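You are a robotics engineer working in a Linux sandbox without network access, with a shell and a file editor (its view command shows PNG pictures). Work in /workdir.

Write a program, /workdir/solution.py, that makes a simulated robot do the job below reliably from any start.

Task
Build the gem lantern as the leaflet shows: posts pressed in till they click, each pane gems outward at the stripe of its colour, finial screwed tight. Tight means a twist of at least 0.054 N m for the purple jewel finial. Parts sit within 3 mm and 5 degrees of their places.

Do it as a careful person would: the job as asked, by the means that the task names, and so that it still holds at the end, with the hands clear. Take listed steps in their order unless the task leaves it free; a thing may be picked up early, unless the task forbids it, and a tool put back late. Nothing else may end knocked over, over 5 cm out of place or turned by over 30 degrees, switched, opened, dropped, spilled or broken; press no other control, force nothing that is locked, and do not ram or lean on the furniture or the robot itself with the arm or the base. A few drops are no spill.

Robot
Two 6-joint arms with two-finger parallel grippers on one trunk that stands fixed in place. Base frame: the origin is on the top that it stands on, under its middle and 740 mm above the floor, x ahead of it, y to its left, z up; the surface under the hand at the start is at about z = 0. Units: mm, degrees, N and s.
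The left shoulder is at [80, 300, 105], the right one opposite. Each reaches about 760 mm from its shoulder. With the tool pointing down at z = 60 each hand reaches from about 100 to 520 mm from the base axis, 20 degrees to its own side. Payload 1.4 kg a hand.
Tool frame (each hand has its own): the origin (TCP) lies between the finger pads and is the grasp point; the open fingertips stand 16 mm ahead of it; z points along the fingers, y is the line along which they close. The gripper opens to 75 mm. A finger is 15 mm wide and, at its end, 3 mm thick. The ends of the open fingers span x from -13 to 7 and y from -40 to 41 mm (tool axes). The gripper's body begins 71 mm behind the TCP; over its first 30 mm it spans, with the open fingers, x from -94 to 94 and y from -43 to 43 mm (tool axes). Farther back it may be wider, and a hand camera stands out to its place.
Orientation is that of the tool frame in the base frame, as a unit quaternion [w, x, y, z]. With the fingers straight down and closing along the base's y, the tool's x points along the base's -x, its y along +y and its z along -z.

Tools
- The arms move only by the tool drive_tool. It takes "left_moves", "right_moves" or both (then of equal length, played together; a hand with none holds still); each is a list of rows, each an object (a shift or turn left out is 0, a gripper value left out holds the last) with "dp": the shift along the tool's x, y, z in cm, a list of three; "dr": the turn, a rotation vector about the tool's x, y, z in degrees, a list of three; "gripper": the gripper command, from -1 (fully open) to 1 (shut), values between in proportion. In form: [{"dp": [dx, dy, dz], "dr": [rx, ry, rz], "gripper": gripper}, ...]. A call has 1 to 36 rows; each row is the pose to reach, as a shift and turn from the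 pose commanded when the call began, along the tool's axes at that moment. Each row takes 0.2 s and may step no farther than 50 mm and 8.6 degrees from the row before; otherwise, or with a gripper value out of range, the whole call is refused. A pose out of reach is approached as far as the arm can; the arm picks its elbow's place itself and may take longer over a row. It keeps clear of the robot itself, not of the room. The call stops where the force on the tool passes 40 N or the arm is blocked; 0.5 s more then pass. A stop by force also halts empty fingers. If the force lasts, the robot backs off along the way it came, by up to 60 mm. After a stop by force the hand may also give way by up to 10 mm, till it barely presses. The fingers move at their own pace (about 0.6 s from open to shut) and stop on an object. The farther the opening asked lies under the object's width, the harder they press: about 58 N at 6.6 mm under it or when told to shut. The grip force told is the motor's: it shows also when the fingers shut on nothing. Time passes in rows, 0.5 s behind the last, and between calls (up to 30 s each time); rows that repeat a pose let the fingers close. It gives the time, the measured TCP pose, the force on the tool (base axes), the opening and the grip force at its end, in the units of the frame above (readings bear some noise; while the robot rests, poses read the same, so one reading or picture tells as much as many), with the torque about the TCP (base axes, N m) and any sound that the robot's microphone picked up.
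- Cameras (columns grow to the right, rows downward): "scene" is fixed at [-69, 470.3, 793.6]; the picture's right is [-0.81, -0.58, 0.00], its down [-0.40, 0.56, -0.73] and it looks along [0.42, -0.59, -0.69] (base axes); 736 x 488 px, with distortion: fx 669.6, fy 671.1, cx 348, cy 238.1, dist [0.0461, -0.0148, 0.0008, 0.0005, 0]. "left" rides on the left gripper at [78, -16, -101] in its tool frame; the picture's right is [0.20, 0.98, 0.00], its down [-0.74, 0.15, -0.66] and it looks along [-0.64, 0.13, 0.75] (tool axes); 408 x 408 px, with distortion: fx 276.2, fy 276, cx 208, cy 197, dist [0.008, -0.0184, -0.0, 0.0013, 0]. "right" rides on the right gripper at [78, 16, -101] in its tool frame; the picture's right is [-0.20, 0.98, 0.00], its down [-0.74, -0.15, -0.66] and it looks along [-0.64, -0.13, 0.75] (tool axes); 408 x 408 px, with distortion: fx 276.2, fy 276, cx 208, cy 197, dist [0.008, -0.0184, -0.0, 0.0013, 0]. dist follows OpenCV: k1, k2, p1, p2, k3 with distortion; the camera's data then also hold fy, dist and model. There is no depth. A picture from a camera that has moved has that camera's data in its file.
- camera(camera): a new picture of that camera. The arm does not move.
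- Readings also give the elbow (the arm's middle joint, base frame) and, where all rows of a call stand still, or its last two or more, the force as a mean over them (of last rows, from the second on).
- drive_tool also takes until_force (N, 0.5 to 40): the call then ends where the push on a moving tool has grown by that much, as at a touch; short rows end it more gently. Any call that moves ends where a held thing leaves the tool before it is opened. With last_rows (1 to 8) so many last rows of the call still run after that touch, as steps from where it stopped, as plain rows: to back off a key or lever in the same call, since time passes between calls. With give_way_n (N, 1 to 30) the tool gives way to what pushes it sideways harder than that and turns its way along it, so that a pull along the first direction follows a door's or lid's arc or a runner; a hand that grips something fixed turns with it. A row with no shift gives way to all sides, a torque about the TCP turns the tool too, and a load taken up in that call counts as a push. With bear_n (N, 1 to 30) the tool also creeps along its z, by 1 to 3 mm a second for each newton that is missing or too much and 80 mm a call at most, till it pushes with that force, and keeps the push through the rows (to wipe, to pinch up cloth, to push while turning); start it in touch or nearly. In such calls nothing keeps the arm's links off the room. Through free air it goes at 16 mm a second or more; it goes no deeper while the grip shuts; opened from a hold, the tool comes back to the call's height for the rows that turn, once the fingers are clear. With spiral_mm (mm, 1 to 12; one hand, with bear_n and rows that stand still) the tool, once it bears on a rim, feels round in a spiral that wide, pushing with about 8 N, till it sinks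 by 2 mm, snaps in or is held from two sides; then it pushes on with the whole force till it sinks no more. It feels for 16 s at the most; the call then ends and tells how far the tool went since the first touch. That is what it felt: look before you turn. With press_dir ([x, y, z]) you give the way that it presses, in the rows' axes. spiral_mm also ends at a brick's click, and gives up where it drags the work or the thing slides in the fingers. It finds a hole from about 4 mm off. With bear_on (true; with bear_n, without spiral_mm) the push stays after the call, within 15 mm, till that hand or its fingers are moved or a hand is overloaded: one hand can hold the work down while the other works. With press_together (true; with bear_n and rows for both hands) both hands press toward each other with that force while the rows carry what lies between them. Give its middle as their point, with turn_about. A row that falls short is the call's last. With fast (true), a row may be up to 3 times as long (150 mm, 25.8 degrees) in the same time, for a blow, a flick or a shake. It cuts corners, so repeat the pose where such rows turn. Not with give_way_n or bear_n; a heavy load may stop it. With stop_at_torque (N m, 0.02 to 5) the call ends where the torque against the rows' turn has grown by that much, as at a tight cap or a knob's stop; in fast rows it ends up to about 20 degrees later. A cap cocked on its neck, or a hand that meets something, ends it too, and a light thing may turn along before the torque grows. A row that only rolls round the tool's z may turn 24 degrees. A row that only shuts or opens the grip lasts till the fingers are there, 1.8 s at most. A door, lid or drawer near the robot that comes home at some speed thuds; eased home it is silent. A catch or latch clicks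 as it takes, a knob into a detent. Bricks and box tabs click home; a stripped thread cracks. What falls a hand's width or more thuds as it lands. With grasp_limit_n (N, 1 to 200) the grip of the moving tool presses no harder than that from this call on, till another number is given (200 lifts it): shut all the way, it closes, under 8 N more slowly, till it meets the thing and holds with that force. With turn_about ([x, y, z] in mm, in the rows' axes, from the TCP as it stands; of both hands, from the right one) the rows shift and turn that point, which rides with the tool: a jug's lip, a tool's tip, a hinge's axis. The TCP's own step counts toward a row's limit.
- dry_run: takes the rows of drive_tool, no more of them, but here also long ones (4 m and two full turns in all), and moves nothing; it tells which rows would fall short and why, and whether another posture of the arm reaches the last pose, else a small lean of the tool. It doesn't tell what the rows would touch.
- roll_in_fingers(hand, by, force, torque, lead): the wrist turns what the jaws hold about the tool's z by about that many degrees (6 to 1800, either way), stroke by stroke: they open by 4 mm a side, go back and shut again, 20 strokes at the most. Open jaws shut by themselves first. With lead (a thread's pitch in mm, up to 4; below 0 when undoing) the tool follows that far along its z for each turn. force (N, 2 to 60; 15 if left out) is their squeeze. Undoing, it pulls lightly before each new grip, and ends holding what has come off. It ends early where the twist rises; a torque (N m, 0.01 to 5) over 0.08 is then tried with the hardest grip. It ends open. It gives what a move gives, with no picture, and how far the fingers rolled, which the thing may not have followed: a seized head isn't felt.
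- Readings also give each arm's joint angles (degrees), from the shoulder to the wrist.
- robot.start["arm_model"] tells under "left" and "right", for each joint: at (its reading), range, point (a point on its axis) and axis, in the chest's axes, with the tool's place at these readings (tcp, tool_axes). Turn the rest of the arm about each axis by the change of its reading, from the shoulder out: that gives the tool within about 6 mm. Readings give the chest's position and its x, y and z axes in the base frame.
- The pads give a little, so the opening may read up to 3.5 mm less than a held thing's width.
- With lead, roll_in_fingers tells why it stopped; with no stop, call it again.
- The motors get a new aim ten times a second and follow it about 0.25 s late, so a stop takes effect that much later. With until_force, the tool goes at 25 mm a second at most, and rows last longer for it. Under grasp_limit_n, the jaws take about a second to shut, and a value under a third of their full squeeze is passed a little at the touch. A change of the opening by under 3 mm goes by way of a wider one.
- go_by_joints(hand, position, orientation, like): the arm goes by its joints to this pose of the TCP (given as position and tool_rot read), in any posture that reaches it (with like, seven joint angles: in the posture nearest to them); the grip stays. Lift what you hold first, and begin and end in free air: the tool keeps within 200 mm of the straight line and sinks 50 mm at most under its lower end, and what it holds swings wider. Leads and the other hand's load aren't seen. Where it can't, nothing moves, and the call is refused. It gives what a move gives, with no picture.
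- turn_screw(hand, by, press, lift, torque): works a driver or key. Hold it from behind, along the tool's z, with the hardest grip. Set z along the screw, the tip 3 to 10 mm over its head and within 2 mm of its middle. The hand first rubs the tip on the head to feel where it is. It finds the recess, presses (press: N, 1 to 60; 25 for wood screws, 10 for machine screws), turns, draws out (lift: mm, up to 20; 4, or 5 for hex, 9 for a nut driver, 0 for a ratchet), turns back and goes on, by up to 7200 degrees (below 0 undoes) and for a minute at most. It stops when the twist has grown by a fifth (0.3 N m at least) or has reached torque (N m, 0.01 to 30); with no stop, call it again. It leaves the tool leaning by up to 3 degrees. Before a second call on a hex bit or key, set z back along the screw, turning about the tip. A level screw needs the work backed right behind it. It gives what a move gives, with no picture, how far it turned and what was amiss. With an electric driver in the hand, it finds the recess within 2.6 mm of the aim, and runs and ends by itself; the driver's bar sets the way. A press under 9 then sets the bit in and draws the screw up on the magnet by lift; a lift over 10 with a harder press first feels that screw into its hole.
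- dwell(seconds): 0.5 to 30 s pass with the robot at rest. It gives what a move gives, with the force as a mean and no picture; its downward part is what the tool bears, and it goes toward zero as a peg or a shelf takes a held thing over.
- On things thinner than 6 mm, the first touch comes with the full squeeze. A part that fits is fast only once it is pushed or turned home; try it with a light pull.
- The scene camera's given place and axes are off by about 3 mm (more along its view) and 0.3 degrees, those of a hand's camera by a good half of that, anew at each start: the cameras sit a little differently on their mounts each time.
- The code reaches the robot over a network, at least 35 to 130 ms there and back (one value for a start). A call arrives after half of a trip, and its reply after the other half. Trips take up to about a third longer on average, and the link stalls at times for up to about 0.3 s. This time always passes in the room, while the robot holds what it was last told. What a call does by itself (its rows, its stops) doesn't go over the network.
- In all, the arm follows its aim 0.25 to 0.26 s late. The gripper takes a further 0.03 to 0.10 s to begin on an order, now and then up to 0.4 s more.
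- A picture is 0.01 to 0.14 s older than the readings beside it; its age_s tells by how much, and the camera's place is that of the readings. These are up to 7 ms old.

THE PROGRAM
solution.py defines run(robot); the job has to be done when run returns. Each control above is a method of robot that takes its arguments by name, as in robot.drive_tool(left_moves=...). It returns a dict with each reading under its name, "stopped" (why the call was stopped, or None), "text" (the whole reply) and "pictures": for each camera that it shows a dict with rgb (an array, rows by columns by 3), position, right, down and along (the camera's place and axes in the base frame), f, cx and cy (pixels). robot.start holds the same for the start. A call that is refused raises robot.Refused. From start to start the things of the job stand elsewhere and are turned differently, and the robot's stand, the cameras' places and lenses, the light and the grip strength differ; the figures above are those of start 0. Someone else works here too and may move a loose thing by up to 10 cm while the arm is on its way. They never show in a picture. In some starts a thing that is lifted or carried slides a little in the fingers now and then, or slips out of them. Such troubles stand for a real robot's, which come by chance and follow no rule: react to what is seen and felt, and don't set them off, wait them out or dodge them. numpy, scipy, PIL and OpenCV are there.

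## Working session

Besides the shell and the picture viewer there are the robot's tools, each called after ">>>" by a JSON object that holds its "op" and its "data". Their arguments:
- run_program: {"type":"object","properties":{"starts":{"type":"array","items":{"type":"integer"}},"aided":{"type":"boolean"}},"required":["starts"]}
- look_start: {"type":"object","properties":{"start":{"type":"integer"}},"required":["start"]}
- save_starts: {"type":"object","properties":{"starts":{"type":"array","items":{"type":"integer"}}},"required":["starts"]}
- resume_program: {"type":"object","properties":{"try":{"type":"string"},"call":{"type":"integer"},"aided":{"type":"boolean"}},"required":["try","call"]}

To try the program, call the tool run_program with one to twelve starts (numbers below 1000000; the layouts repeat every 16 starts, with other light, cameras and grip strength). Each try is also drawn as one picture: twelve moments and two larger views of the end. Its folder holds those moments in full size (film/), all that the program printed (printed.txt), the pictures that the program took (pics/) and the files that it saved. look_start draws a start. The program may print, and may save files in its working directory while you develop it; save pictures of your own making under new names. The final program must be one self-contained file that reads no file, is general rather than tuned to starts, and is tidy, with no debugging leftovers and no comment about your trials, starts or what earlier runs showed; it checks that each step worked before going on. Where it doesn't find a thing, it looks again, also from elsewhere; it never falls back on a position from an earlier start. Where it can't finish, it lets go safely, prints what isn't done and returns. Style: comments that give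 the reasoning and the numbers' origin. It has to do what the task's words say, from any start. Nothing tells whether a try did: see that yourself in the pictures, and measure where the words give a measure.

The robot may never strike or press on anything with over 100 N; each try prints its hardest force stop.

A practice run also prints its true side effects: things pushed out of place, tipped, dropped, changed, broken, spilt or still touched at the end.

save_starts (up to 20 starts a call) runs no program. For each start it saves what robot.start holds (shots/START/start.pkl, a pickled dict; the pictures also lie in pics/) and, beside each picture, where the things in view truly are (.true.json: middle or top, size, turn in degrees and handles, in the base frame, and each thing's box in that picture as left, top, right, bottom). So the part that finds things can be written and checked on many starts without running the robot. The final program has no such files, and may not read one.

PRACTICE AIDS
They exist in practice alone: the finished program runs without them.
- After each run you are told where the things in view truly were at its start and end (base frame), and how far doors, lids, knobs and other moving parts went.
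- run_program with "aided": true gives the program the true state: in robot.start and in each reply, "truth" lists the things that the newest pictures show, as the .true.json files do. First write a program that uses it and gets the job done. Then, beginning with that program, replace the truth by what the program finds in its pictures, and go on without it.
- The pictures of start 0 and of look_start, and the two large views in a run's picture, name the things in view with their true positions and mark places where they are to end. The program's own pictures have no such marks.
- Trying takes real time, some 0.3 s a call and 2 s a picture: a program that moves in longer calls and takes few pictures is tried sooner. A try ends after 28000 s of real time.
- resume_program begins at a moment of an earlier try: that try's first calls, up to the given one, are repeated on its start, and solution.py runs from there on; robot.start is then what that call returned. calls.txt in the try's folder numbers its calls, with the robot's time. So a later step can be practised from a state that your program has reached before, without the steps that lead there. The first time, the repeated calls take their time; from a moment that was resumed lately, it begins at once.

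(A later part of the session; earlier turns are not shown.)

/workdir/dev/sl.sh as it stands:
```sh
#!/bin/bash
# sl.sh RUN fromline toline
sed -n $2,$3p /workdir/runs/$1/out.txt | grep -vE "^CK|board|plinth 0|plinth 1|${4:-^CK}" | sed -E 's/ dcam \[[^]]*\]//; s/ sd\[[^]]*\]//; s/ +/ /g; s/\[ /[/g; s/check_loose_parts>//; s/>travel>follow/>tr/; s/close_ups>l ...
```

>>> {"op": "run_program", "data": {"starts": [99,100,102,103,104,105,106,107,108,109,110,111], "aided": true}}

```text
start 99: the program ran to its end; ended at 408 s after 220 calls; force stops 0; side effects: none; picture: runs/027_start99/film.png
truly, at the start (base frame, mm): battery candle middle [198.0, -141.0, 33.0], turned -179.0 degrees; blue gem pane middle [403.0, 205.0, 58.0], turned -90.0 degrees; yellow gem pane middle [403.0, 85.0, 58.0], turned -90.0 degrees; green gem pane middle [403.0, -295.0, 58.0], turned -90.0 degrees; red gem pane middle [403.0, -415.0, 58.0], turned -90.0 degrees; black lantern roof middle [194.0, -317.0, 38.0], turned -13.0 degrees; grooved corner post middle [260.0, 210.0, 70.0], turned -90.0 degrees; grooved corner post middle [260.0, 160.0, 70.0], turned -90.0 degrees; grooved corner post middle [260.0, 110.0, 70.0], turned -90.0 degrees; grooved corner post middle [260.0, 60.0, 70.0], turned -90.0 degrees; purple jewel finial middle [259.0, -582.0, 13.0], turned 2.0 degrees; white washing basket middle [415.0, 440.0, 30.0], turned -90.0 degrees; pink t-shirt middle [314.0, 435.0, 36.0], its own corners (two of the hem, then the upper outer ends) [[307.0, 499.0, 5.0], [294.0, 467.0, 6.0], [333.0, 357.0, 5.0], [282.0, 513.0, 6.0]], the middle of its top edge [346.0, 494.0, 37.0], 20% lying open; yellow t-shirt middle [558.0, 435.0, 36.0], its own corners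 (two of the hem, then the upper outer ends) [[551.0, 499.0, 5.0], [538.0, 467.0, 6.0], [577.0, 357.0, 5.0], [526.0, 513.0, 6.0]], the middle of its top edge [590.0, 494.0, 37.0], 20% lying open; black lantern plinth middle [310.0, -105.0, 21.0], turned -90.0 degrees; lantern project board middle [345.0, -105.0, 16.0], turned -90.0 degrees
truly, at the end (base frame, mm): battery candle middle [307.0, -98.0, 54.0], turned -54.0 degrees; blue gem pane middle [403.0, 205.0, 58.0], turned -90.0 degrees; yellow gem pane middle [403.0, 85.0, 58.0], turned -90.0 degrees; green gem pane middle [403.0, -295.0, 58.0], turned -90.0 degrees; red gem pane middle [403.0, -415.0, 58.0], turned -90.0 degrees; black lantern roof middle [194.0, -317.0, 38.0], turned -13.0 degrees; grooved corner post middle [260.0, 210.0, 70.0], turned -90.0 degrees; grooved corner post middle [291.0, 189.0, 18.0], turned -97.0 degrees; grooved corner post middle [259.0, -139.0, 77.0], turned 176.0 degrees; grooved corner post middle [349.0, -145.0, 77.0], turned -3.0 degrees; pink t-shirt middle [314.0, 435.0, 36.0], its own corners (two of the hem, then the upper outer ends) [[307.0, 499.0, 5.0], [294.0, 467.0, 6.0], [333.0, 357.0, 5.0], [282.0, 513.0, 6.0]], the middle of its top edge [346.0, 494.0, 37.0], 20% lying open; white washing basket middle [415.0, 440.0, 30.0], turned -90.0 degrees; black lantern plinth middle [307.0, -97.0, 21.0], turned -93.0 degrees
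207 Lost the post 3; looking for it
216 Neither hand can take the post 3 to its place
217 Neither hand can take the post 3 to its place
218 Neither hand can take the post 3 to its place
219 Neither hand can take the post 3 to its place
219 Gave up: neither hand can take the post 3 to its place
220 Not done: post 3, post 4, blue pane, yellow pane, red pane, green pane, roof, finial
calls 220 real 399 cpu 39

start 100: the program ran to its end; ended at 941 s after 478 calls; force stops 0; side effects: none; picture: runs/027_start100/film.png
truly, at the start (base frame, mm): battery candle middle [334.0, -20.0, 38.0], turned -102.0 degrees; blue gem pane middle [403.0, 405.0, 58.0], turned -90.0 degrees; yellow gem pane middle [403.0, 285.0, 58.0], turned -90.0 degrees; green gem pane middle [403.0, -95.0, 58.0], turned -90.0 degrees; red gem pane middle [403.0, -215.0, 58.0], turned -90.0 degrees; black lantern roof middle [285.0, -150.0, 40.0], turned -90.0 degrees; grooved corner post middle [260.0, 410.0, 70.0], turned -90.0 degrees; grooved corner post middle [260.0, 360.0, 70.0], turned -90.0 degrees; grooved corner post middle [260.0, 310.0, 70.0], turned -90.0 degrees; grooved corner post middle [260.0, 260.0, 70.0], turned -90.0 degrees; purple jewel finial middle [230.0, -269.0, 25.0], turned 161.0 degrees; pink t-shirt middle [314.0, 635.0, 36.0], its own corners (two of the hem, then the upper outer ends) [[307.0, 699.0, 5.0], [294.0, 667.0, 6.0], [333.0, 557.0, 5.0], [282.0, 713.0, 6.0]], the middle of its top edge [346.0, 694.0, 37.0], 20% lying open; white washing basket middle [415.0, 640.0, 30.0], turned -90.0 degrees; yellow t-shirt middle [558.0, 635.0, 36.0], its own corners (two of the hem, then the upper outer ends) [[551.0, 699.0, 5.0], [538.0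, 667.0, 6.0], [577.0, 557.0, 5.0], [526.0, 713.0, 6.0]], the middle of its top edge [590.0, 694.0, 37.0], 20% lying open; black lantern plinth middle [310.0, 95.0, 21.0], turned -90.0 degrees; lantern project board middle [345.0, 95.0, 16.0], turned -90.0 degrees
truly, at the end (base frame, mm): red gem pane middle [265.0, 94.0, 82.0], turned -90.0 degrees; black lantern roof middle [310.0, 94.0, 156.0], turned -1.0 degrees; grooved corner post middle [265.0, 139.0, 77.0], turned -90.0 degrees; grooved corner post middle [355.0, 139.0, 77.0], turned -90.0 degrees; grooved corner post middle [265.0, 49.0, 77.0], turned -179.0 degrees; purple jewel finial middle [310.0, 94.0, 195.0], turned -142.0 degrees; pink t-shirt middle [314.0, 635.0, 36.0], its own corners (two of the hem, then the upper outer ends) [[307.0, 699.0, 5.0], [294.0, 667.0, 6.0], [333.0, 557.0, 5.0], [282.0, 713.0, 6.0]], the middle of its top edge [346.0, 694.0, 37.0], 20% lying open; black lantern plinth middle [310.0, 94.0, 21.0], turned -90.0 degrees; lantern project board middle [345.0, 95.0, 16.0], turned -90.0 degrees; white washing basket middle [415.0, 640.0, 30.0], turned -90.0 degrees
345 Lost the finial; looking for it
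477 The finial bears a twist of 0.22 N m
478 Done: the lantern is built
calls 478 real 833 cpu 41

start 102: the program ran to its end; ended at 867 s after 428 calls; force stops 0; side effects: none; picture: runs/027_start102/film.png
truly, at the start (base frame, mm): battery candle middle [406.0, -172.0, 38.0], turned 97.0 degrees; blue gem pane middle [353.0, 455.0, 58.0], turned -90.0 degrees; yellow gem pane middle [353.0, 335.0, 58.0], turned -90.0 degrees; green gem pane middle [353.0, -45.0, 58.0], turned -90.0 degrees; red gem pane middle [353.0, -165.0, 58.0], turned -90.0 degrees; black lantern roof middle [243.0, -51.0, 40.0], turned -107.0 degrees; grooved corner post middle [210.0, 460.0, 70.0], turned -90.0 degrees; grooved corner post middle [210.0, 410.0, 70.0], turned -90.0 degrees; grooved corner post middle [210.0, 360.0, 70.0], turned -90.0 degrees; grooved corner post middle [210.0, 310.0, 70.0], turned -90.0 degrees; purple jewel finial middle [243.0, -247.0, 25.0], turned -46.0 degrees; pink t-shirt middle [264.0, 685.0, 36.0], its own corners (two of the hem, then the upper outer ends) [[257.0, 749.0, 5.0], [244.0, 717.0, 6.0], [283.0, 607.0, 5.0], [232.0, 763.0, 6.0]], the middle of its top edge [296.0, 744.0, 37.0], 20% lying open; white washing basket middle [365.0, 690.0, 30.0], turned -90.0 degrees; yellow t-shirt middle [508.0, 685.0, 36.0], its own corners (two of the hem, then the upper outer ends) [[501.0, 749.0, 5.0], [488.0, 717.0, 6.0], [527.0, 607.0, 5.0], [476.0, 763.0, 6.0]], the middle of its top edge [540.0, 744.0, 37.0], 20% lying open; black lantern plinth middle [260.0, 145.0, 21.0], turned -90.0 degrees; lantern project board middle [295.0, 145.0, 16.0], turned -90.0 degrees
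truly, at the end (base frame, mm): black lantern roof middle [260.0, 145.0, 156.0], turned -91.0 degrees; grooved corner post middle [215.0, 190.0, 77.0], turned -90.0 degrees; grooved corner post middle [215.0, 100.0, 77.0], turned -180.0 degrees; purple jewel finial middle [260.0, 145.0, 195.0], turned 24.0 degrees; black lantern plinth middle [260.0, 145.0, 21.0], turned -90.0 degrees; lantern project board middle [295.0, 145.0, 16.0], turned -90.0 degrees; pink t-shirt middle [264.0, 685.0, 36.0], its own corners (two of the hem, then the upper outer ends) [[257.0, 749.0, 5.0], [244.0, 717.0, 6.0], [283.0, 607.0, 5.0], [232.0, 763.0, 6.0]], the middle of its top edge [296.0, 744.0, 37.0], 20% lying open
427 The finial bears a twist of 0.18 N m
428 Done: the lantern is built
calls 428 real 807 cpu 42

start 103: the program ran to its end; ended at 1136 s after 732 calls; force stops 0; side effects: none; picture: runs/027_start103/film.png
truly, at the start (base frame, mm): battery candle middle [252.0, -677.0, 29.0], turned 60.0 degrees; blue gem pane middle [403.0, 105.0, 58.0], turned -90.0 degrees; yellow gem pane middle [403.0, -15.0, 58.0], turned -90.0 degrees; green gem pane middle [403.0, -395.0, 58.0], turned -90.0 degrees; red gem pane middle [403.0, -515.0, 58.0], turned -90.0 degrees; black lantern roof middle [196.0, -509.0, 38.0], turned -156.0 degrees; grooved corner post middle [260.0, 110.0, 70.0], turned -90.0 degrees; grooved corner post middle [260.0, 60.0, 70.0], turned -90.0 degrees; grooved corner post middle [260.0, 10.0, 70.0], turned -90.0 degrees; grooved corner post middle [260.0, -40.0, 70.0], turned -90.0 degrees; purple jewel finial middle [311.0, -569.0, 25.0], turned 45.0 degrees; white washing basket middle [415.0, 340.0, 30.0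], turned -90.0 degrees; pink t-shirt middle [314.0, 335.0, 36.0], its own corners (two of the hem, then the upper outer ends) [[307.0, 399.0, 5.0], [294.0, 367.0, 6.0], [333.0, 257.0, 5.0], [282.0, 413.0, 6.0]], the middle of its top edge [346.0, 394.0, 37.0], 20% lying open; black lantern plinth middle [310.0, -205.0, 21.0], turned -90.0 degrees; lantern project board middle [345.0, -205.0, 16.0], turned -90.0 degrees; yellow t-shirt middle [558.0, 335.0, 36.0], its own corners (two of the hem, then the upper outer ends) [[551.0, 399.0, 5.0], [538.0, 367.0, 6.0], [577.0, 257.0, 5.0], [526.0, 413.0, 6.0]], the middle of its top edge [590.0, 394.0, 37.0], 20% lying open
truly, at the end (base frame, mm): blue gem pane middle [356.0, -205.0, 82.0], turned 90.0 degrees; yellow gem pane middle [310.0, -159.0, 82.0], turned 180.0 degrees; red gem pane middle [264.0, -205.0, 82.0], turned -90.0 degrees; black lantern roof middle [310.0, -205.0, 156.0], turned -1.0 degrees; grooved corner post middle [265.0, -160.0, 77.0], turned -180.0 degrees; grooved corner post middle [355.0, -160.0, 77.0], turned -179.0 degrees; grooved corner post middle [264.0, -250.0, 77.0], turned 180.0 degrees; purple jewel finial middle [310.0, -205.0, 195.0], turned 168.0 degrees; pink t-shirt middle [314.0, 335.0, 36.0], its own corners (two of the hem, then the upper outer ends) [[307.0, 399.0, 5.0], [294.0, 367.0, 6.0], [333.0, 257.0, 5.0], [282.0, 413.0, 6.0]], the middle of its top edge [346.0, 394.0, 37.0], 20% lying open; white washing basket middle [415.0, 340.0, 30.0], turned -90.0 degrees; black lantern plinth middle [310.0, -205.0, 21.0], turned -90.0 degrees; lantern project board middle [345.0, -205.0, 16.0], turned -90.0 degrees; yellow t-shirt middle [558.0, 335.0, 36.0], its own corners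 (two of the hem, then the upper outer ends) [[551.0, 399.0, 5.0], [538.0, 367.0, 6.0], [577.0, 257.0, 5.0], [526.0, 413.0, 6.0]], the middle of its top edge [590.0, 394.0, 37.0], 20% lying open
731 The finial bears a twist of 0.21 N m
732 Done: the lantern is built
calls 732 real 1048 cpu 52

start 104: the program ran to its end; ended at 1010 s after 497 calls; force stops 0; side effects: none; picture: runs/027_start104/film.png
truly, at the start (base frame, mm): battery candle middle [417.0, -162.0, 38.0], turned -175.0 degrees; blue gem pane middle [403.0, 105.0, 58.0], turned -90.0 degrees; yellow gem pane middle [403.0, -15.0, 58.0], turned -90.0 degrees; green gem pane middle [403.0, -395.0, 58.0], turned -90.0 degrees; red gem pane middle [403.0, -515.0, 58.0], turned -90.0 degrees; black lantern roof middle [189.0, -377.0, 38.0], turned 100.0 degrees; grooved corner post middle [260.0, 110.0, 70.0], turned -90.0 degrees; grooved corner post middle [260.0, 60.0, 70.0], turned -90.0 degrees; grooved corner post middle [260.0, 10.0, 70.0], turned -90.0 degrees; grooved corner post middle [260.0, -40.0, 70.0], turned -90.0 degrees; purple jewel finial middle [189.0, -584.0, 16.0], turned -33.0 degrees; white washing basket middle [415.0, 340.0, 30.0], turned -90.0 degrees; pink t-shirt middle [314.0, 335.0, 36.0], its own corners (two of the hem, then the upper outer ends) [[307.0, 399.0, 5.0], [294.0, 367.0, 6.0], [333.0, 257.0, 5.0], [282.0, 413.0, 6.0]], the middle of its top edge [346.0, 394.0, 37.0], 20% lying open; black lantern plinth middle [310.0, -205.0, 21.0], turned -90.0 degrees; lantern project board middle [345.0, -205.0, 16.0], turned -90.0 degrees; yellow t-shirt middle [558.0, 335.0, 36.0], its own corners (two of the hem, then the upper outer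 ends) [[551.0, 399.0, 5.0], [538.0, 367.0, 6.0], [577.0, 257.0, 5.0], [526.0, 413.0, 6.0]], the middle of its top edge [590.0, 394.0, 37.0], 20% lying open
truly, at the end (base frame, mm): blue gem pane middle [342.0, -195.0, 82.0], turned 75.0 degrees; yellow gem pane middle [309.0, -139.0, 82.0], turned 165.0 degrees; red gem pane middle [253.0, -171.0, 82.0], turned -105.0 degrees; black lantern roof middle [297.0, -183.0, 156.0], turned 164.0 degrees; grooved corner post middle [265.0, -128.0, 77.0], turned -15.0 degrees; grooved corner post middle [352.0, -151.0, 77.0], turned 166.0 degrees; grooved corner post middle [242.0, -215.0, 77.0], turned 164.0 degrees; purple jewel finial middle [297.0, -183.0, 195.0], turned 53.0 degrees; pink t-shirt middle [314.0, 335.0, 36.0], its own corners (two of the hem, then the upper outer ends) [[307.0, 399.0, 5.0], [294.0, 367.0, 6.0], [333.0, 257.0, 5.0], [282.0, 413.0, 6.0]], the middle of its top edge [346.0, 394.0, 37.0], 20% lying open; white washing basket middle [415.0, 340.0, 30.0], turned -90.0 degrees; black lantern plinth middle [297.0, -183.0, 21.0], turned -105.0 degrees; lantern project board middle [345.0, -205.0, 16.0], turned -90.0 degrees; yellow t-shirt middle [558.0, 335.0, 36.0], its own corners (two of the hem, then the upper outer ends) [[551.0, 399.0, 5.0], [538.0, 367.0, 6.0], [577.0, 257.0, 5.0], [526.0, 413.0, 6.0]], the middle of its top edge [590.0, 394.0, 37.0], 20% lying open
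332 Lost the roof; looking for it
496 The finial bears a twist of 0.18 N m
497 Done: the lantern is built
calls 497 real 898 cpu 56

start 105: the program ran to its end; ended at 940 s after 456 calls; force stops 0; side effects: none; picture: runs/027_start105/film.png
truly, at the start (base frame, mm): battery candle middle [468.0, -86.0, 38.0], turned 178.0 degrees; blue gem pane middle [403.0, 105.0, 58.0], turned -90.0 degrees; yellow gem pane middle [403.0, -15.0, 58.0], turned -90.0 degrees; green gem pane middle [403.0, -395.0, 58.0], turned -90.0 degrees; red gem pane middle [403.0, -515.0, 58.0], turned -90.0 degrees; black lantern roof middle [233.0, -427.0, 40.0], turned 45.0 degrees; grooved corner post middle [260.0, 110.0, 70.0], turned -90.0 degrees; grooved corner post middle [260.0, 60.0, 70.0], turned -90.0 degrees; grooved corner post middle [260.0, 10.0, 70.0], turned -90.0 degrees; grooved corner post middle [260.0, -40.0, 70.0], turned -90.0 degrees; purple jewel finial middle [297.0, -644.0, 16.0], turned 155.0 degrees; white washing basket middle [415.0, 340.0, 30.0], turned -90.0 degrees; pink t-shirt middle [314.0, 335.0, 36.0], its own corners (two of the hem, then the upper outer ends) [[307.0, 399.0, 5.0], [294.0, 367.0, 6.0], [333.0, 257.0, 5.0], [282.0, 413.0, 6.0]], the middle of its top edge [346.0, 394.0, 37.0], 20% lying open; black lantern plinth middle [310.0, -205.0, 21.0], turned -90.0 degrees; lantern project board middle [345.0, -205.0, 16.0], turned -90.0 degrees; yellow t-shirt middle [558.0, 335.0, 36.0], its own corners (two of the hem, then the upper outer ends) [[551.0, 399.0, 5.0], [538.0, 367.0, 6.0], [577.0, 257.0, 5.0], [526.0, 413.0, 6.0]], the middle of its top edge [590.0, 394.0, 37.0], 20% lying open
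truly, at the end (base frame, mm): blue gem pane middle [356.0, -205.0, 82.0], turned 89.0 degrees; red gem pane middle [263.0, -205.0, 82.0], turned -91.0 degrees; black lantern roof middle [309.0, -205.0, 156.0], turned -1.0 degrees; grooved corner post middle [265.0, -160.0, 77.0], turned -179.0 degrees; grooved corner post middle [264.0, -250.0, 77.0], turned -179.0 degrees; purple jewel finial middle [309.0, -205.0, 195.0], turned -128.0 degrees; pink t-shirt middle [314.0, 335.0, 36.0], its own corners (two of the hem, then the upper outer ends) [[307.0, 399.0, 5.0], [294.0, 367.0, 6.0], [333.0, 257.0, 5.0], [282.0, 413.0, 6.0]], the middle of its top edge [346.0, 394.0, 37.0], 20% lying open; black lantern plinth middle [309.0, -205.0, 21.0], turned -90.0 degrees; white washing basket middle [415.0, 340.0, 30.0], turned -90.0 degrees; lantern project board middle [345.0, -205.0, 16.0], turned -90.0 degrees
455 The finial bears a twist of 0.20 N m
456 Done: the lantern is built
calls 456 real 860 cpu 43

start 106: the program ran to its end; ended at 940 s after 492 calls; force stops 0; side effects: none; picture: runs/027_start106/film.png
truly, at the start (base frame, mm): battery candle middle [438.0, -303.0, 38.0], turned 157.0 degrees; blue gem pane middle [403.0, 105.0, 58.0], turned -90.0 degrees; yellow gem pane middle [403.0, -15.0, 58.0], turned -90.0 degrees; green gem pane middle [403.0, -395.0, 58.0], turned -90.0 degrees; red gem pane middle [403.0, -515.0, 58.0], turned -90.0 degrees; black lantern roof middle [198.0, -379.0, 38.0], turned -163.0 degrees; grooved corner post middle [260.0, 110.0, 70.0], turned -90.0 degrees; grooved corner post middle [260.0, 60.0, 70.0], turned -90.0 degrees; grooved corner post middle [260.0, 10.0, 70.0], turned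 -90.0 degrees; grooved corner post middle [260.0, -40.0, 70.0], turned -90.0 degrees; purple jewel finial middle [292.0, -683.0, 13.0], turned -7.0 degrees; white washing basket middle [415.0, 340.0, 30.0], turned -90.0 degrees; pink t-shirt middle [314.0, 335.0, 36.0], its own corners (two of the hem, then the upper outer ends) [[307.0, 399.0, 5.0], [294.0, 367.0, 6.0], [333.0, 257.0, 5.0], [282.0, 413.0, 6.0]], the middle of its top edge [346.0, 394.0, 37.0], 20% lying open; black lantern plinth middle [310.0, -205.0, 21.0], turned -90.0 degrees; lantern project board middle [345.0, -205.0, 16.0], turned -90.0 degrees; yellow t-shirt middle [558.0, 335.0, 36.0], its own corners (two of the hem, then the upper outer ends) [[551.0, 399.0, 5.0], [538.0, 367.0, 6.0], [577.0, 257.0, 5.0], [526.0, 413.0, 6.0]], the middle of its top edge [590.0, 394.0, 37.0], 20% lying open
truly, at the end (base frame, mm): blue gem pane middle [354.0, -205.0, 82.0], turned 90.0 degrees; red gem pane middle [262.0, -204.0, 82.0], turned -90.0 degrees; black lantern roof middle [308.0, -205.0, 156.0], turned -91.0 degrees; grooved corner post middle [263.0, -159.0, 77.0], turned 180.0 degrees; grooved corner post middle [263.0, -249.0, 77.0], turned -179.0 degrees; purple jewel finial middle [308.0, -205.0, 195.0], turned -71.0 degrees; pink t-shirt middle [314.0, 335.0, 36.0], its own corners (two of the hem, then the upper outer ends) [[307.0, 399.0, 5.0], [294.0, 367.0, 6.0], [333.0, 257.0, 5.0], [282.0, 413.0, 6.0]], the middle of its top edge [346.0, 394.0, 37.0], 20% lying open; white washing basket middle [415.0, 340.0, 30.0], turned -90.0 degrees; black lantern plinth middle [308.0, -205.0, 21.0], turned -90.0 degrees; lantern project board middle [345.0, -205.0, 16.0], turned -90.0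 degrees; yellow t-shirt middle [558.0, 335.0, 36.0], its own corners (two of the hem, then the upper outer ends) [[551.0, 399.0, 5.0], [538.0, 367.0, 6.0], [577.0, 257.0, 5.0], [526.0, 413.0, 6.0]], the middle of its top edge [590.0, 394.0, 37.0], 20% lying open
491 The finial bears a twist of 0.22 N m
492 Done: the lantern is built
calls 492 real 857 cpu 46

start 107: the program ran to its end; ended at 26 s after 9 calls; force stops 0; side effects: none; picture: runs/027_start107/film.png
truly, at the start (base frame, mm): battery candle middle [169.0, -528.0, 19.0], turned 93.0 degrees; blue gem pane middle [403.0, 105.0, 58.0], turned -90.0 degrees; yellow gem pane middle [403.0, -15.0, 58.0], turned -90.0 degrees; green gem pane middle [403.0, -395.0, 58.0], turned -90.0 degrees; red gem pane middle [403.0, -515.0, 58.0], turned -90.0 degrees; black lantern roof middle [499.0, -504.0, 38.0], turned 162.0 degrees; grooved corner post middle [260.0, 110.0, 70.0], turned -90.0 degrees; grooved corner post middle [260.0, 60.0, 70.0], turned -90.0 degrees; grooved corner post middle [260.0, 10.0, 70.0], turned -90.0 degrees; grooved corner post middle [260.0, -40.0, 70.0], turned -90.0 degrees; purple jewel finial middle [293.0, -595.0, 25.0], turned -132.0 degrees; white washing basket middle [415.0, 340.0, 30.0], turned -90.0 degrees; pink t-shirt middle [314.0, 335.0, 36.0], its own corners (two of the hem, then the upper outer ends) [[307.0, 399.0, 5.0], [294.0, 367.0, 6.0], [333.0, 257.0, 5.0], [282.0, 413.0, 6.0]], the middle of its top edge [346.0, 394.0, 37.0], 20% lying open; black lantern plinth middle [310.0, -205.0, 21.0], turned -90.0 degrees; lantern project board middle [345.0, -205.0, 16.0], turned -90.0 degrees; yellow t-shirt middle [558.0, 335.0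, 36.0], its own corners (two of the hem, then the upper outer ends) [[551.0, 399.0, 5.0], [538.0, 367.0, 6.0], [577.0, 257.0, 5.0], [526.0, 413.0, 6.0]], the middle of its top edge [590.0, 394.0, 37.0], 20% lying open
truly, at the end (base frame, mm): battery candle middle [169.0, -528.0, 19.0], turned 93.0 degrees; blue gem pane middle [403.0, 105.0, 58.0], turned -90.0 degrees; yellow gem pane middle [403.0, -15.0, 58.0], turned -90.0 degrees; green gem pane middle [403.0, -395.0, 58.0], turned -90.0 degrees; red gem pane middle [403.0, -515.0, 58.0], turned -90.0 degrees; black lantern roof middle [499.0, -504.0, 38.0], turned 162.0 degrees; grooved corner post middle [260.0, 110.0, 70.0], turned -90.0 degrees; grooved corner post middle [260.0, 60.0, 70.0], turned -90.0 degrees; grooved corner post middle [260.0, 10.0, 70.0], turned -90.0 degrees; grooved corner post middle [260.0, -40.0, 70.0], turned -90.0 degrees; purple jewel finial middle [293.0, -595.0, 25.0], turned -132.0 degrees; pink t-shirt middle [314.0, 335.0, 36.0], its own corners (two of the hem, then the upper outer ends) [[307.0, 399.0, 5.0], [294.0, 367.0, 6.0], [333.0, 257.0, 5.0], [282.0, 413.0, 6.0]], the middle of its top edge [346.0, 394.0, 37.0], 20% lying open; black lantern plinth middle [310.0, -205.0, 21.0], turned -90.0 degrees; lantern project board middle [345.0, -205.0, 16.0], turned -90.0 degrees; white washing basket middle [415.0, 340.0, 30.0], turned -90.0 degrees; yellow t-shirt middle [558.0, 335.0, 36.0], its own corners (two of the hem, then the upper outer ends) [[551.0, 399.0, 5.0], [538.0, 367.0, 6.0], [577.0, 257.0, 5.0], [526.0, 413.0, 6.0]], the middle of its top edge [590.0, 394.0, 37.0], 20% lying open
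8 Gave up: the plinth is nowhere to be seen on its board
9 Not done: plinth, candle, post 1, post 2, post 3, post 4, blue pane, yellow pane, red pane, green pane, roof, finial
calls 9 real 27 cpu 5

start 108: the program ran to its end; ended at 886 s after 425 calls; force stops 0; side effects: none; picture: runs/027_start108/film.png
truly, at the start (base frame, mm): battery candle middle [227.0, 153.0, 38.0], turned -175.0 degrees; blue gem pane middle [403.0, 355.0, 58.0], turned -90.0 degrees; yellow gem pane middle [403.0, 235.0, 58.0], turned -90.0 degrees; green gem pane middle [403.0, -145.0, 58.0], turned -90.0 degrees; red gem pane middle [403.0, -265.0, 58.0], turned -90.0 degrees; black lantern roof middle [260.0, -177.0, 40.0], turned -79.0 degrees; grooved corner post middle [260.0, 360.0, 70.0], turned -90.0 degrees; grooved corner post middle [260.0, 310.0, 70.0], turned -90.0 degrees; grooved corner post middle [260.0, 260.0, 70.0], turned -90.0 degrees; grooved corner post middle [260.0, 210.0, 70.0], turned -90.0 degrees; purple jewel finial middle [310.0, -366.0, 16.0], turned -127.0 degrees; lantern project board middle [345.0, 45.0, 16.0], turned -90.0 degrees; black lantern plinth middle [310.0, 45.0, 21.0], turned -90.0 degrees; white washing basket middle [415.0, 590.0, 30.0], turned -90.0 degrees; pink t-shirt middle [314.0, 585.0, 36.0], its own corners (two of the hem, then the upper outer ends) [[307.0, 649.0, 5.0], [294.0, 617.0, 6.0], [333.0, 507.0, 5.0], [282.0, 663.0, 6.0]], the middle of its top edge [346.0, 644.0, 37.0], 20% lying open; yellow t-shirt middle [558.0, 585.0, 36.0], its own corners (two of the hem, then the upper outer ends) [[551.0, 649.0, 5.0], [538.0, 617.0, 6.0], [577.0, 507.0, 5.0], [526.0, 663.0, 6.0]], the middle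 of its top edge [590.0, 644.0, 37.0], 20% lying open
truly, at the end (base frame, mm): green gem pane middle [309.0, -1.0, 82.0], turned 0.0 degrees; red gem pane middle [264.0, 45.0, 82.0], turned -91.0 degrees; black lantern roof middle [310.0, 45.0, 156.0], turned -91.0 degrees; grooved corner post middle [265.0, 90.0, 77.0], turned -90.0 degrees; grooved corner post middle [265.0, 0.0, 77.0], turned 179.0 degrees; grooved corner post middle [355.0, 0.0, 77.0], turned 179.0 degrees; purple jewel finial middle [310.0, 45.0, 195.0], turned 63.0 degrees; pink t-shirt middle [314.0, 585.0, 36.0], its own corners (two of the hem, then the upper outer ends) [[307.0, 649.0, 5.0], [294.0, 617.0, 6.0], [333.0, 507.0, 5.0], [282.0, 663.0, 6.0]], the middle of its top edge [346.0, 644.0, 37.0], 20% lying open; white washing basket middle [415.0, 590.0, 30.0], turned -90.0 degrees
424 The finial bears a twist of 0.16 N m
425 Done: the lantern is built
calls 425 real 808 cpu 38

start 109: the program ran to its end; ended at 951 s after 465 calls; force stops 0; side effects: none; picture: runs/027_start109/film.png
truly, at the start (base frame, mm): battery candle middle [234.0, -187.0, 38.0], turned 142.0 degrees; blue gem pane middle [403.0, 255.0, 58.0], turned -90.0 degrees; yellow gem pane middle [403.0, 135.0, 58.0], turned -90.0 degrees; green gem pane middle [403.0, -245.0, 58.0], turned -90.0 degrees; red gem pane middle [403.0, -365.0, 58.0], turned -90.0 degrees; black lantern roof middle [239.0, -346.0, 40.0], turned 17.0 degrees; grooved corner post middle [260.0, 260.0, 70.0], turned -90.0 degrees; grooved corner post middle [260.0, 210.0, 70.0], turned -90.0 degrees; grooved corner post middle [260.0, 160.0, 70.0], turned -90.0 degrees; grooved corner post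 middle [260.0, 110.0, 70.0], turned -90.0 degrees; purple jewel finial middle [303.0, -501.0, 16.0], turned 171.0 degrees; white washing basket middle [415.0, 490.0, 30.0], turned -90.0 degrees; pink t-shirt middle [314.0, 485.0, 36.0], its own corners (two of the hem, then the upper outer ends) [[307.0, 549.0, 5.0], [294.0, 517.0, 6.0], [333.0, 407.0, 5.0], [282.0, 563.0, 6.0]], the middle of its top edge [346.0, 544.0, 37.0], 20% lying open; yellow t-shirt middle [558.0, 485.0, 36.0], its own corners (two of the hem, then the upper outer ends) [[551.0, 549.0, 5.0], [538.0, 517.0, 6.0], [577.0, 407.0, 5.0], [526.0, 563.0, 6.0]], the middle of its top edge [590.0, 544.0, 37.0], 20% lying open; black lantern plinth middle [310.0, -55.0, 21.0], turned -90.0 degrees; lantern project board middle [345.0, -55.0, 16.0], turned -90.0 degrees
truly, at the end (base frame, mm): blue gem pane middle [357.0, -55.0, 82.0], turned 90.0 degrees; yellow gem pane middle [310.0, -10.0, 82.0], turned 180.0 degrees; green gem pane middle [312.0, -102.0, 82.0], turned 0.0 degrees; red gem pane middle [265.0, -56.0, 82.0], turned -90.0 degrees; black lantern roof middle [311.0, -55.0, 156.0], turned 180.0 degrees; grooved corner post middle [266.0, -11.0, 77.0], turned -180.0 degrees; grooved corner post middle [356.0, -10.0, 77.0], turned -90.0 degrees; grooved corner post middle [266.0, -101.0, 77.0], turned 179.0 degrees; grooved corner post middle [356.0, -100.0, 77.0], turned 0.0 degrees; purple jewel finial middle [311.0, -55.0, 195.0], turned -11.0 degrees; pink t-shirt middle [314.0, 485.0, 36.0], its own corners (two of the hem, then the upper outer ends) [[307.0, 549.0, 5.0], [294.0, 517.0, 6.0], [333.0, 407.0, 5.0], [282.0, 563.0, 6.0]], the middle of its top edge [346.0, 544.0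, 37.0], 20% lying open; white washing basket middle [415.0, 490.0, 30.0], turned -90.0 degrees; black lantern plinth middle [311.0, -55.0, 21.0], turned -90.0 degrees
464 The finial bears a twist of 0.13 N m
465 Done: the lantern is built
calls 465 real 870 cpu 58

start 110: the program ran to its end; ended at 1003 s after 534 calls; force stops 0; side effects: none; picture: runs/027_start110/film.png
truly, at the start (base frame, mm): battery candle middle [89.0, -108.0, 29.0], turned 103.0 degrees; blue gem pane middle [403.0, 205.0, 58.0], turned -90.0 degrees; yellow gem pane middle [403.0, 85.0, 58.0], turned -90.0 degrees; green gem pane middle [403.0, -295.0, 58.0], turned -90.0 degrees; red gem pane middle [403.0, -415.0, 58.0], turned -90.0 degrees; black lantern roof middle [196.0, -378.0, 38.0], turned 91.0 degrees; grooved corner post middle [260.0, 210.0, 70.0], turned -90.0 degrees; grooved corner post middle [260.0, 160.0, 70.0], turned -90.0 degrees; grooved corner post middle [260.0, 110.0, 70.0], turned -90.0 degrees; grooved corner post middle [260.0, 60.0, 70.0], turned -90.0 degrees; purple jewel finial middle [369.0, -458.0, 25.0], turned 124.0 degrees; white washing basket middle [415.0, 440.0, 30.0], turned -90.0 degrees; pink t-shirt middle [314.0, 435.0, 36.0], its own corners (two of the hem, then the upper outer ends) [[307.0, 499.0, 5.0], [294.0, 467.0, 6.0], [333.0, 357.0, 5.0], [282.0, 513.0, 6.0]], the middle of its top edge [346.0, 494.0, 37.0], 20% lying open; yellow t-shirt middle [558.0, 435.0, 36.0], its own corners (two of the hem, then the upper outer ends) [[551.0, 499.0, 5.0], [538.0, 467.0, 6.0], [577.0, 357.0, 5.0], [526.0, 513.0, 6.0]], the middle of its top edge [590.0, 494.0, 37.0], 20% lying open; black lantern plinth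 middle [310.0, -105.0, 21.0], turned -90.0 degrees; lantern project board middle [345.0, -105.0, 16.0], turned -90.0 degrees
truly, at the end (base frame, mm): battery candle middle [309.0, -106.0, 54.0], turned -98.0 degrees; blue gem pane middle [355.0, -105.0, 82.0], turned 89.0 degrees; yellow gem pane middle [309.0, -59.0, 82.0], turned 179.0 degrees; red gem pane middle [263.0, -104.0, 82.0], turned -91.0 degrees; black lantern roof middle [309.0, -105.0, 156.0], turned -1.0 degrees; grooved corner post middle [265.0, -60.0, 77.0], turned -180.0 degrees; grooved corner post middle [354.0, -60.0, 77.0], turned -90.0 degrees; grooved corner post middle [264.0, -150.0, 77.0], turned 179.0 degrees; grooved corner post middle [354.0, -150.0, 77.0], turned -180.0 degrees; purple jewel finial middle [309.0, -105.0, 195.0], turned 156.0 degrees; pink t-shirt middle [314.0, 435.0, 36.0], its own corners (two of the hem, then the upper outer ends) [[307.0, 499.0, 5.0], [294.0, 467.0, 6.0], [333.0, 357.0, 5.0], [282.0, 513.0, 6.0]], the middle of its top edge [346.0, 494.0, 37.0], 20% lying open; white washing basket middle [415.0, 440.0, 30.0], turned -90.0 degrees; black lantern plinth middle [309.0, -105.0, 21.0], turned -90.0 degrees
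533 The finial bears a twist of 0.20 N m
534 Done: the lantern is built
calls 534 real 938 cpu 52

start 111: the program ran to its end; ended at 952 s after 505 calls; force stops 0; side effects: none; picture: runs/027_start111/film.png
truly, at the start (base frame, mm): battery candle middle [424.0, -312.0, 38.0], turned -104.0 degrees; blue gem pane middle [403.0, 105.0, 58.0], turned -90.0 degrees; yellow gem pane middle [403.0, -15.0, 58.0], turned -90.0 degrees; green gem pane middle [403.0, -395.0, 58.0], turned -90.0 degrees; red gem pane middle [403.0, -515.0, 58.0], turned -90.0 degrees; black lantern roof middle [187.0, -483.0, 38.0], turned 29.0 degrees; grooved corner post middle [260.0, 110.0, 70.0], turned -90.0 degrees; grooved corner post middle [260.0, 60.0, 70.0], turned -90.0 degrees; grooved corner post middle [260.0, 10.0, 70.0], turned -90.0 degrees; grooved corner post middle [260.0, -40.0, 70.0], turned -90.0 degrees; purple jewel finial middle [284.0, -618.0, 16.0], turned 165.0 degrees; white washing basket middle [415.0, 340.0, 30.0], turned -90.0 degrees; pink t-shirt middle [314.0, 335.0, 36.0], its own corners (two of the hem, then the upper outer ends) [[307.0, 399.0, 5.0], [294.0, 367.0, 6.0], [333.0, 257.0, 5.0], [282.0, 413.0, 6.0]], the middle of its top edge [346.0, 394.0, 37.0], 20% lying open; black lantern plinth middle [310.0, -205.0, 21.0], turned -90.0 degrees; lantern project board middle [345.0, -205.0, 16.0], turned -90.0 degrees; yellow t-shirt middle [558.0, 335.0, 36.0], its own corners (two of the hem, then the upper outer ends) [[551.0, 399.0, 5.0], [538.0, 367.0, 6.0], [577.0, 257.0, 5.0], [526.0, 413.0, 6.0]], the middle of its top edge [590.0, 394.0, 37.0], 20% lying open
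truly, at the end (base frame, mm): blue gem pane middle [356.0, -206.0, 82.0], turned 90.0 degrees; black lantern roof middle [310.0, -205.0, 156.0], turned 179.0 degrees; grooved corner post middle [265.0, -160.0, 77.0], turned -1.0 degrees; grooved corner post middle [265.0, -250.0, 77.0], turned -90.0 degrees; purple jewel finial middle [310.0, -205.0, 195.0], turned -127.0 degrees; pink t-shirt middle [314.0, 335.0, 36.0], its own corners (two of the hem, then the upper outer ends) [[307.0, 399.0, 5.0], [294.0, 367.0, 6.0], [333.0, 257.0, 5.0], [282.0, 413.0, 6.0]], the middle of its top edge [346.0, 394.0, 37.0], 20% lying open; black lantern plinth middle [310.0, -205.0, 21.0], turned -90.0 degrees; white washing basket middle [415.0, 340.0, 30.0], turned -90.0 degrees; lantern project board middle [345.0, -205.0, 16.0], turned -90.0 degrees; yellow t-shirt middle [558.0, 335.0, 36.0], its own corners (two of the hem, then the upper outer ends) [[551.0, 399.0, 5.0], [538.0, 367.0, 6.0], [577.0, 257.0, 5.0], [526.0, 413.0, 6.0]], the middle of its top edge [590.0, 394.0, 37.0], 20% lying open
504 The finial bears a twist of 0.20 N m
505 Done: the lantern is built
calls 505 real 883 cpu 41
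```

```bash
cd /workdir && grep -E "plinth|board" runs/027_start107/out.txt | sed -E 's/ dcam \[[^]]*\]//; s/ sd\[[^]]*\]//; s/ +/ /g' | cut -c1-100 | head -14; for r in runs/02[567]*; do grep -m1 -A0 -E "^ +board" $r/out.txt | awk '{printf "%s ",$2}'; done; echo; for r in runs/02[567]*; do grep -m2 -E "^ +plinth" $r/out.txt | tail -1| awk '{printf "%s ",$2}'; done; echo; grep -nE "TRUE black lantern plinth|^! " runs/027_start99/out.txt runs/027_start104/out.txt | cut -c10-120 | head -30
```

```text
! Gave up: the plinth is nowhere to be seen on its board
! Not done: plinth, candle, post 1, post 2, post 3, post 4, blue pane, yellow pane, red pane, green 
0.93 0.90 0.89 0.90 0.84 0.89 0.90 0.92 0.90 0.93 0.91 0.93 0.91 0.87 0.91 0.97 0.88 0.92 0.87 0.91 0.90 0.93 0.96 
1.00 0.96 0.96 0.96 0.96 1.00 1.00 0.98 0.95 0.98 0.99 0.99 1.00 0.91 0.99 0.99 1.00 0.98 0.98 0.99 0.99 0.99 0.90 
start99/out.txt:332:   TRUE black lantern plinth [ 0.  5. 24.] -91.0 3
start99/out.txt:347:   TRUE black lantern plinth [ 0.  5. 21.] -91.0 0
start99/out.txt:354:   TRUE black lantern plinth [ 0.  6. 24.] -91.0 2
start99/out.txt:364:   TRUE black lantern plinth [ 0.  6. 21.] -91.0 0
start99/out.txt:378:   TRUE black lantern plinth [ 0.  6. 25.] -91.0 3
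start99/out.txt:389:   TRUE black lantern plinth [-2.  3. 21.] -92.0 0
start99/out.txt:397:   TRUE black lantern plinth [-3.  1. 21.] -92.0 0
start99/out.txt:404:   TRUE black lantern plinth [-2.  5. 24.] -92.0 3
start99/out.txt:416:   TRUE black lantern plinth [-2.  5. 21.] -93.0 0
start99/out.txt:423:   TRUE black lantern plinth [-1.  4. 23.] -93.0 2
start99/out.txt:426:   TRUE black lantern plinth [-1.  4. 21.] -93.0 0
start99/out.txt:432:   TRUE black lantern plinth [-4.  9. 24.] -93.0 3
start99/out.txt:441:   TRUE black lantern plinth [-3.  9. 21.] -93.0 0
start99/out.txt:445:! Lost the post 3; looking for it
start99/out.txt:478:! Neither hand can take the post 3 to its place
start99/out.txt:485:! Neither hand can take the post 3 to its place
start99/out.txt:492:! Neither hand can take the post 3 to its place
start99/out.txt:499:! Neither hand can take the post 3 to its place
start99/out.txt:500:! Gave up: neither hand can take the post 3 to its place
start99/out.txt:502:! Not done: post 3, post 4, blue pane, yellow pane, red pane, green pane, roof, finial
start104/out.txt:745:   TRUE black lantern plinth [-13.  22.  21.] -105.0 0
start104/out.txt:768:! Lost the roof; looking for it
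start104/out.txt:1275:! The finial bears a twist of 0.18 N m
start104/out.txt:1279:! Done: the lantern is built
```

```bash
cd /workdir && W=150 dev/sl.sh 027_start99 295 356 'roof 0|finial 0'; echo ....; W=150 dev/sl.sh 027_start99 425 478 'roof 0|finial 0|fits|PIC' | head -24
```

```text
 post 3 0.91 [-49.7 264.6 26. ] r[-0.2 0.1 0.4] 
 post 3 0.92 [-49.9 264.5 26.2] r[-0.1 -0. 1.1] 
131 L pick>settle>line 3 t257 [257.7 168.4 115.3] F [1. -0.1 0.6] w 34.5 g0 
132 L pick>settle>line 3 t258 [259.2 168.2 115.4] F [0.5 -0.6 0.3] w 34.5 g0 
133 L pick>grip 6 grasp_limit_n=200 t260 [259.1 168.1 115.4] F [0.1 -0.3 0.3] w 16.9 g54 
134 L lift>bring 10 t263 [259.6 168.6 143.8] F [-0.9 -0. -1.1] w 16.8 g55 
135 L seat_post>hover>tr 13 t266 [356.5 -50. 150.5] F [-1.4 1.6 -0.7] w 16.8 g54 
136 PIC left seat_post>hover>watch>look
 post 3 0.89 [46.5 49.6 59.7] r[0.2 -1.5 -0.7] own [0.6 0.2 -0.1 0.6 1.5 -0.1]
 post 3 0.92 [46.6 50.1 59.9] r[0.2 -1.4 -0.4] own [1.4 0.2 -0.5 0.4 1.4 -0.2]
137 PIC scene seat_post>hover>look
138 L seat_post>enter>approach>line 5 t268 [354.2 -49.8 139.8] F [1.7 -0.8 0.7] w 16.8 g54 
139 PIC left seat_post>enter>approach>watch>look
 post 3 0.86 [44.7 48.6 49.4] r[0.2 -0.8 -0.3] own [0.4 0.3 0. 0.8 1.6 -0. ]
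 post 3 0.89 [44.9 48. 46.8] r[0.2 -1.5 -0.5] own [-0.1 0.4 3.1 0.8 2.3 0.1]
140 L seat_post>enter>approach>align>settle>line 3 t270 [353.5 -49.2 138.6] F [1.9 -1.1 0.9] w 16.8 g54 
141 L seat_post>enter>approach>align>settle>line 3 t271 [354.3 -49.4 138.5] F [-0. 0.5 0.1] w 16.8 g54 
142 L seat_post>enter>approach>align>settle>line 3 t272 [354.2 -49.1 138.1] F [0.6 0. 0.3] w 16.8 g54 
143 L seat_post>enter>approach>align>settle>line 3 t274 [354.3 -49.5 138.7] F [-2.6 3.2 -2.2] w 16.8 g54 
144 L seat_post>enter>lower>line 6 t276 [354.6 -49.3 132.7] F [1.4 -0.4 3.3] w 16.8 g54 
 strain at 8.5: 1.5 slack 0.0 [-1.1 1.3 8.9]
145 L seat_post>enter>lower>line 4 t277 [354.6 -49.3 131.2] F [-0.2 1. 4.6] w 16.8 g54 heard: snap
 strain at 5.0: 4.0 slack 0.0 [-1.2 1.2 7.4]
146 L seat_post>enter>align>settle>line 3 t278 [355.6 -49.5 136.3] F [-1.3 1.8 -3.1] w 16.8 g54 heard: pop
147 L seat_post>enter>align>settle>line 3 t280 [354.5 -50.4 140.7] F [-2.5 3.9 -2.2] w 16.8 g54 
148 L seat_post>enter>align>settle>line 3 t281 [354.3 -50.7 138.6] F [1.6 -0.2 2. ] w 16.8 g54 
149 L seat_post>enter>align>settle>line 3 t282 [354.8 -50. 138.8] F [-0.5 1.4 -0.3] w 16.8 g54 
150 L seat_post>enter 3 bear_n=4 spiral_mm=4 t286 [356. -49.7 130.8] F [0.3 1.8 4.4] w 16.9 g54 STOP stopped in row 3 (left hand): it sank and bears a
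151 L seat_post>enter>approach>line 6 t288 [356.3 -49.3 137.6] F [-2.9 1.8 -8. ] w 16.9 g54 
 TRUE battery candle [1. 4. 57.] -52.0 3
 TRUE black lantern plinth [0. 5. 24.] -91.0 3
152 PIC left seat_post>enter>approach>watch>look
 post 3 0.78 [48.6 48.5 47.7] r[-0.4 -0.4 -0.2] own [0.3 0.3 -0. 0.8 1.8 -0. ]
 post 3 0.79 [48.5 49.8 48.1] r[-0.3 -2.5 -0.3] own [-1.8 0.4 0.6 1. 3.9 0. ]
153 L seat_post>enter>approach>align>settle>line 3 t290 [354.7 -50.3 137.6] F [-0.3 1.5 -5. ] w 16.9 g54 
154 L seat_post>enter>approach>align>settle>line 3 t291 [354.6 -49.6 138. ] F [-0.7 1. -6.5] w 16.9 g54 
155 L seat_post>enter>approach>align>settle>line 3 t292 [355. -49.2 137.6] F [0.8 -0. -5. ] w 16.9 g54 
156 L seat_post>enter>approach>align>settle>line 3 t294 [354.8 -49.1 137.7] F [2.6 -1.9 -4.1] w 16.9 g54 
157 L seat_post>enter>lower>line 6 t296 [353.7 -49.1 135.6] F [3.9 1.9 2.4] w 16.9 g54 
 strain at 8.5: 4.6 slack 0.0 [-0.8 1.7 12.3]
158 L seat_post>enter>align>settle>line 3 t297 [353.8 -49.7 140.2] F [-0.3 2.5 -3.5] w 16.9 g54 heard: pop
 TRUE battery candle [0. 5. 54.] -52.0 0
 TRUE black lantern plinth [0. 5. 21.] -91.0 0
159 L seat_post>enter>align>settle>line 3 t298 [353.6 -50. 140.5] F [-0.4 3.5 -0.9] w 16.9 g54 
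160 L seat_post>enter>align>settle>line 3 t299 [353.7 -50.2 139.2] F [-1.3 4.1 -0.5] w 16.9 g54 
161 L seat_post>enter>align>settle>line 3 t301 [354. -49.7 136.6] F [2.3 0. 1.2] w 16.9 g54 
162 L seat_post>enter 3 bear_n=4 spiral_mm=4 t303 [354.6 -46.5 131.5] F [2.9 1.6 3.5] w 16.8 g54 STOP stopped in row 3 (left hand): it sank and bears 
163 L seat_post>enter>approach>line 5 t304 [354.9 -47.7 137.1] F [-3. 2.7 -8.7] w 16.8 g54 
 TRUE battery candle [0. 5. 56.] -52.0 2
 TRUE black lantern plinth [0. 6. 24.] -91.0 2
164 PIC left seat_post>enter>approach>watch>look
....
 TRUE battery candle [-1. 3. 54.] -54.0 0
 TRUE black lantern plinth [-1. 4. 21.] -93.0 0
199 L seat_post>enter>align>settle>line 3 t355 [354.5 -51.6 138.9] F [3.2 -0.6 1.5] w 16.8 g54 
200 L seat_post>enter>align>settle>line 3 t356 [354.8 -51.6 138.6] F [1.2 0.2 0.5] w 16.8 g53 
201 L seat_post>enter 3 bear_n=4 spiral_mm=4 t358 [355.6 -49. 130.9] F [2.8 0.9 4.1] w 16.8 g54 STOP stopped in row 3 (left hand): it sank and bears a
202 L seat_post>enter>approach>line 6 t360 [352.6 -48.2 137.5] F [-2.1 2.1 -8.2] w 16.8 g54 
 TRUE battery candle [-3. 7. 56.] -54.0 3
 TRUE black lantern plinth [-4. 9. 24.] -93.0 3
 post 3 0.83 [43.7 51.9 45.4] r[0.1 -1.4 0.1] own [0.2 0.4 -0. 0.8 1.8 0. ]
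 post 3 0.85 [43.8 51.8 45.8] r[0.2 -1.6 0.2] own [-0.4 0.6 -0.2 0.8 2.1 -0.1]
204 L put_back>rise>bring 9 t363 [352.8 -53.5 156.6] F [-1.7 2. -1.5] w 16.8 g54 heard: pop
 TRUE battery candle [-3. 8. 54.] -54.0 0
 TRUE black lantern plinth [-3. 9. 21.] -93.0 0
205 L put_back>hover>tr 13 t367 [258.3 166.2 143.3] F [1.4 -1. 1.2] w 0.0 g40 STOP stopped in row 13 (left hand): the held thing left the tool; the co
206 L back_off>grip 3 t368 [258.3 166.1 143.3] F [-0. -0.2 -0.3] w 34.0 g0 
207 L back_off>line 4 t370 [258.7 165.9 149.8] F [-1.2 0.1 -0.8] w 34.0 g0 
! Lost the post 3; looking for it
209 L find>confirm>cu>tr 9 t372 [237.6 205. 197.9] F [-0.6 0.5 -1.2] w 75.0 g0 
 post 3 0.15 [-49.7 264.6 26. ] r[-0.2 0.1 0.4] 
 post 3 0.09 [-49.7 264.6 26. ] r[-0.2 0.1 0.4] 
211 L find>sightings>sweep>park>tr 19 t377 [221.5 395.4 322.9] F [0.2 -0.4 1.3] w 75.0 g0 
213 L find>examine>cu>tr 20 t387 [269.7 165.1 189.1] F [-0.8 0.9 -1.4] w 75.0 g0 
215 L find>examine>cu>tr 14 t394 [261.2 149.7 187.4] F [-0.2 0.4 -0.2] w 75.0 g0 
EXAMINED post 3 True [-40. 259. 135.2] r[9. -11.2 67.3] [-20. 250.7 17.4] r[1.2 57.3 88.9]
```

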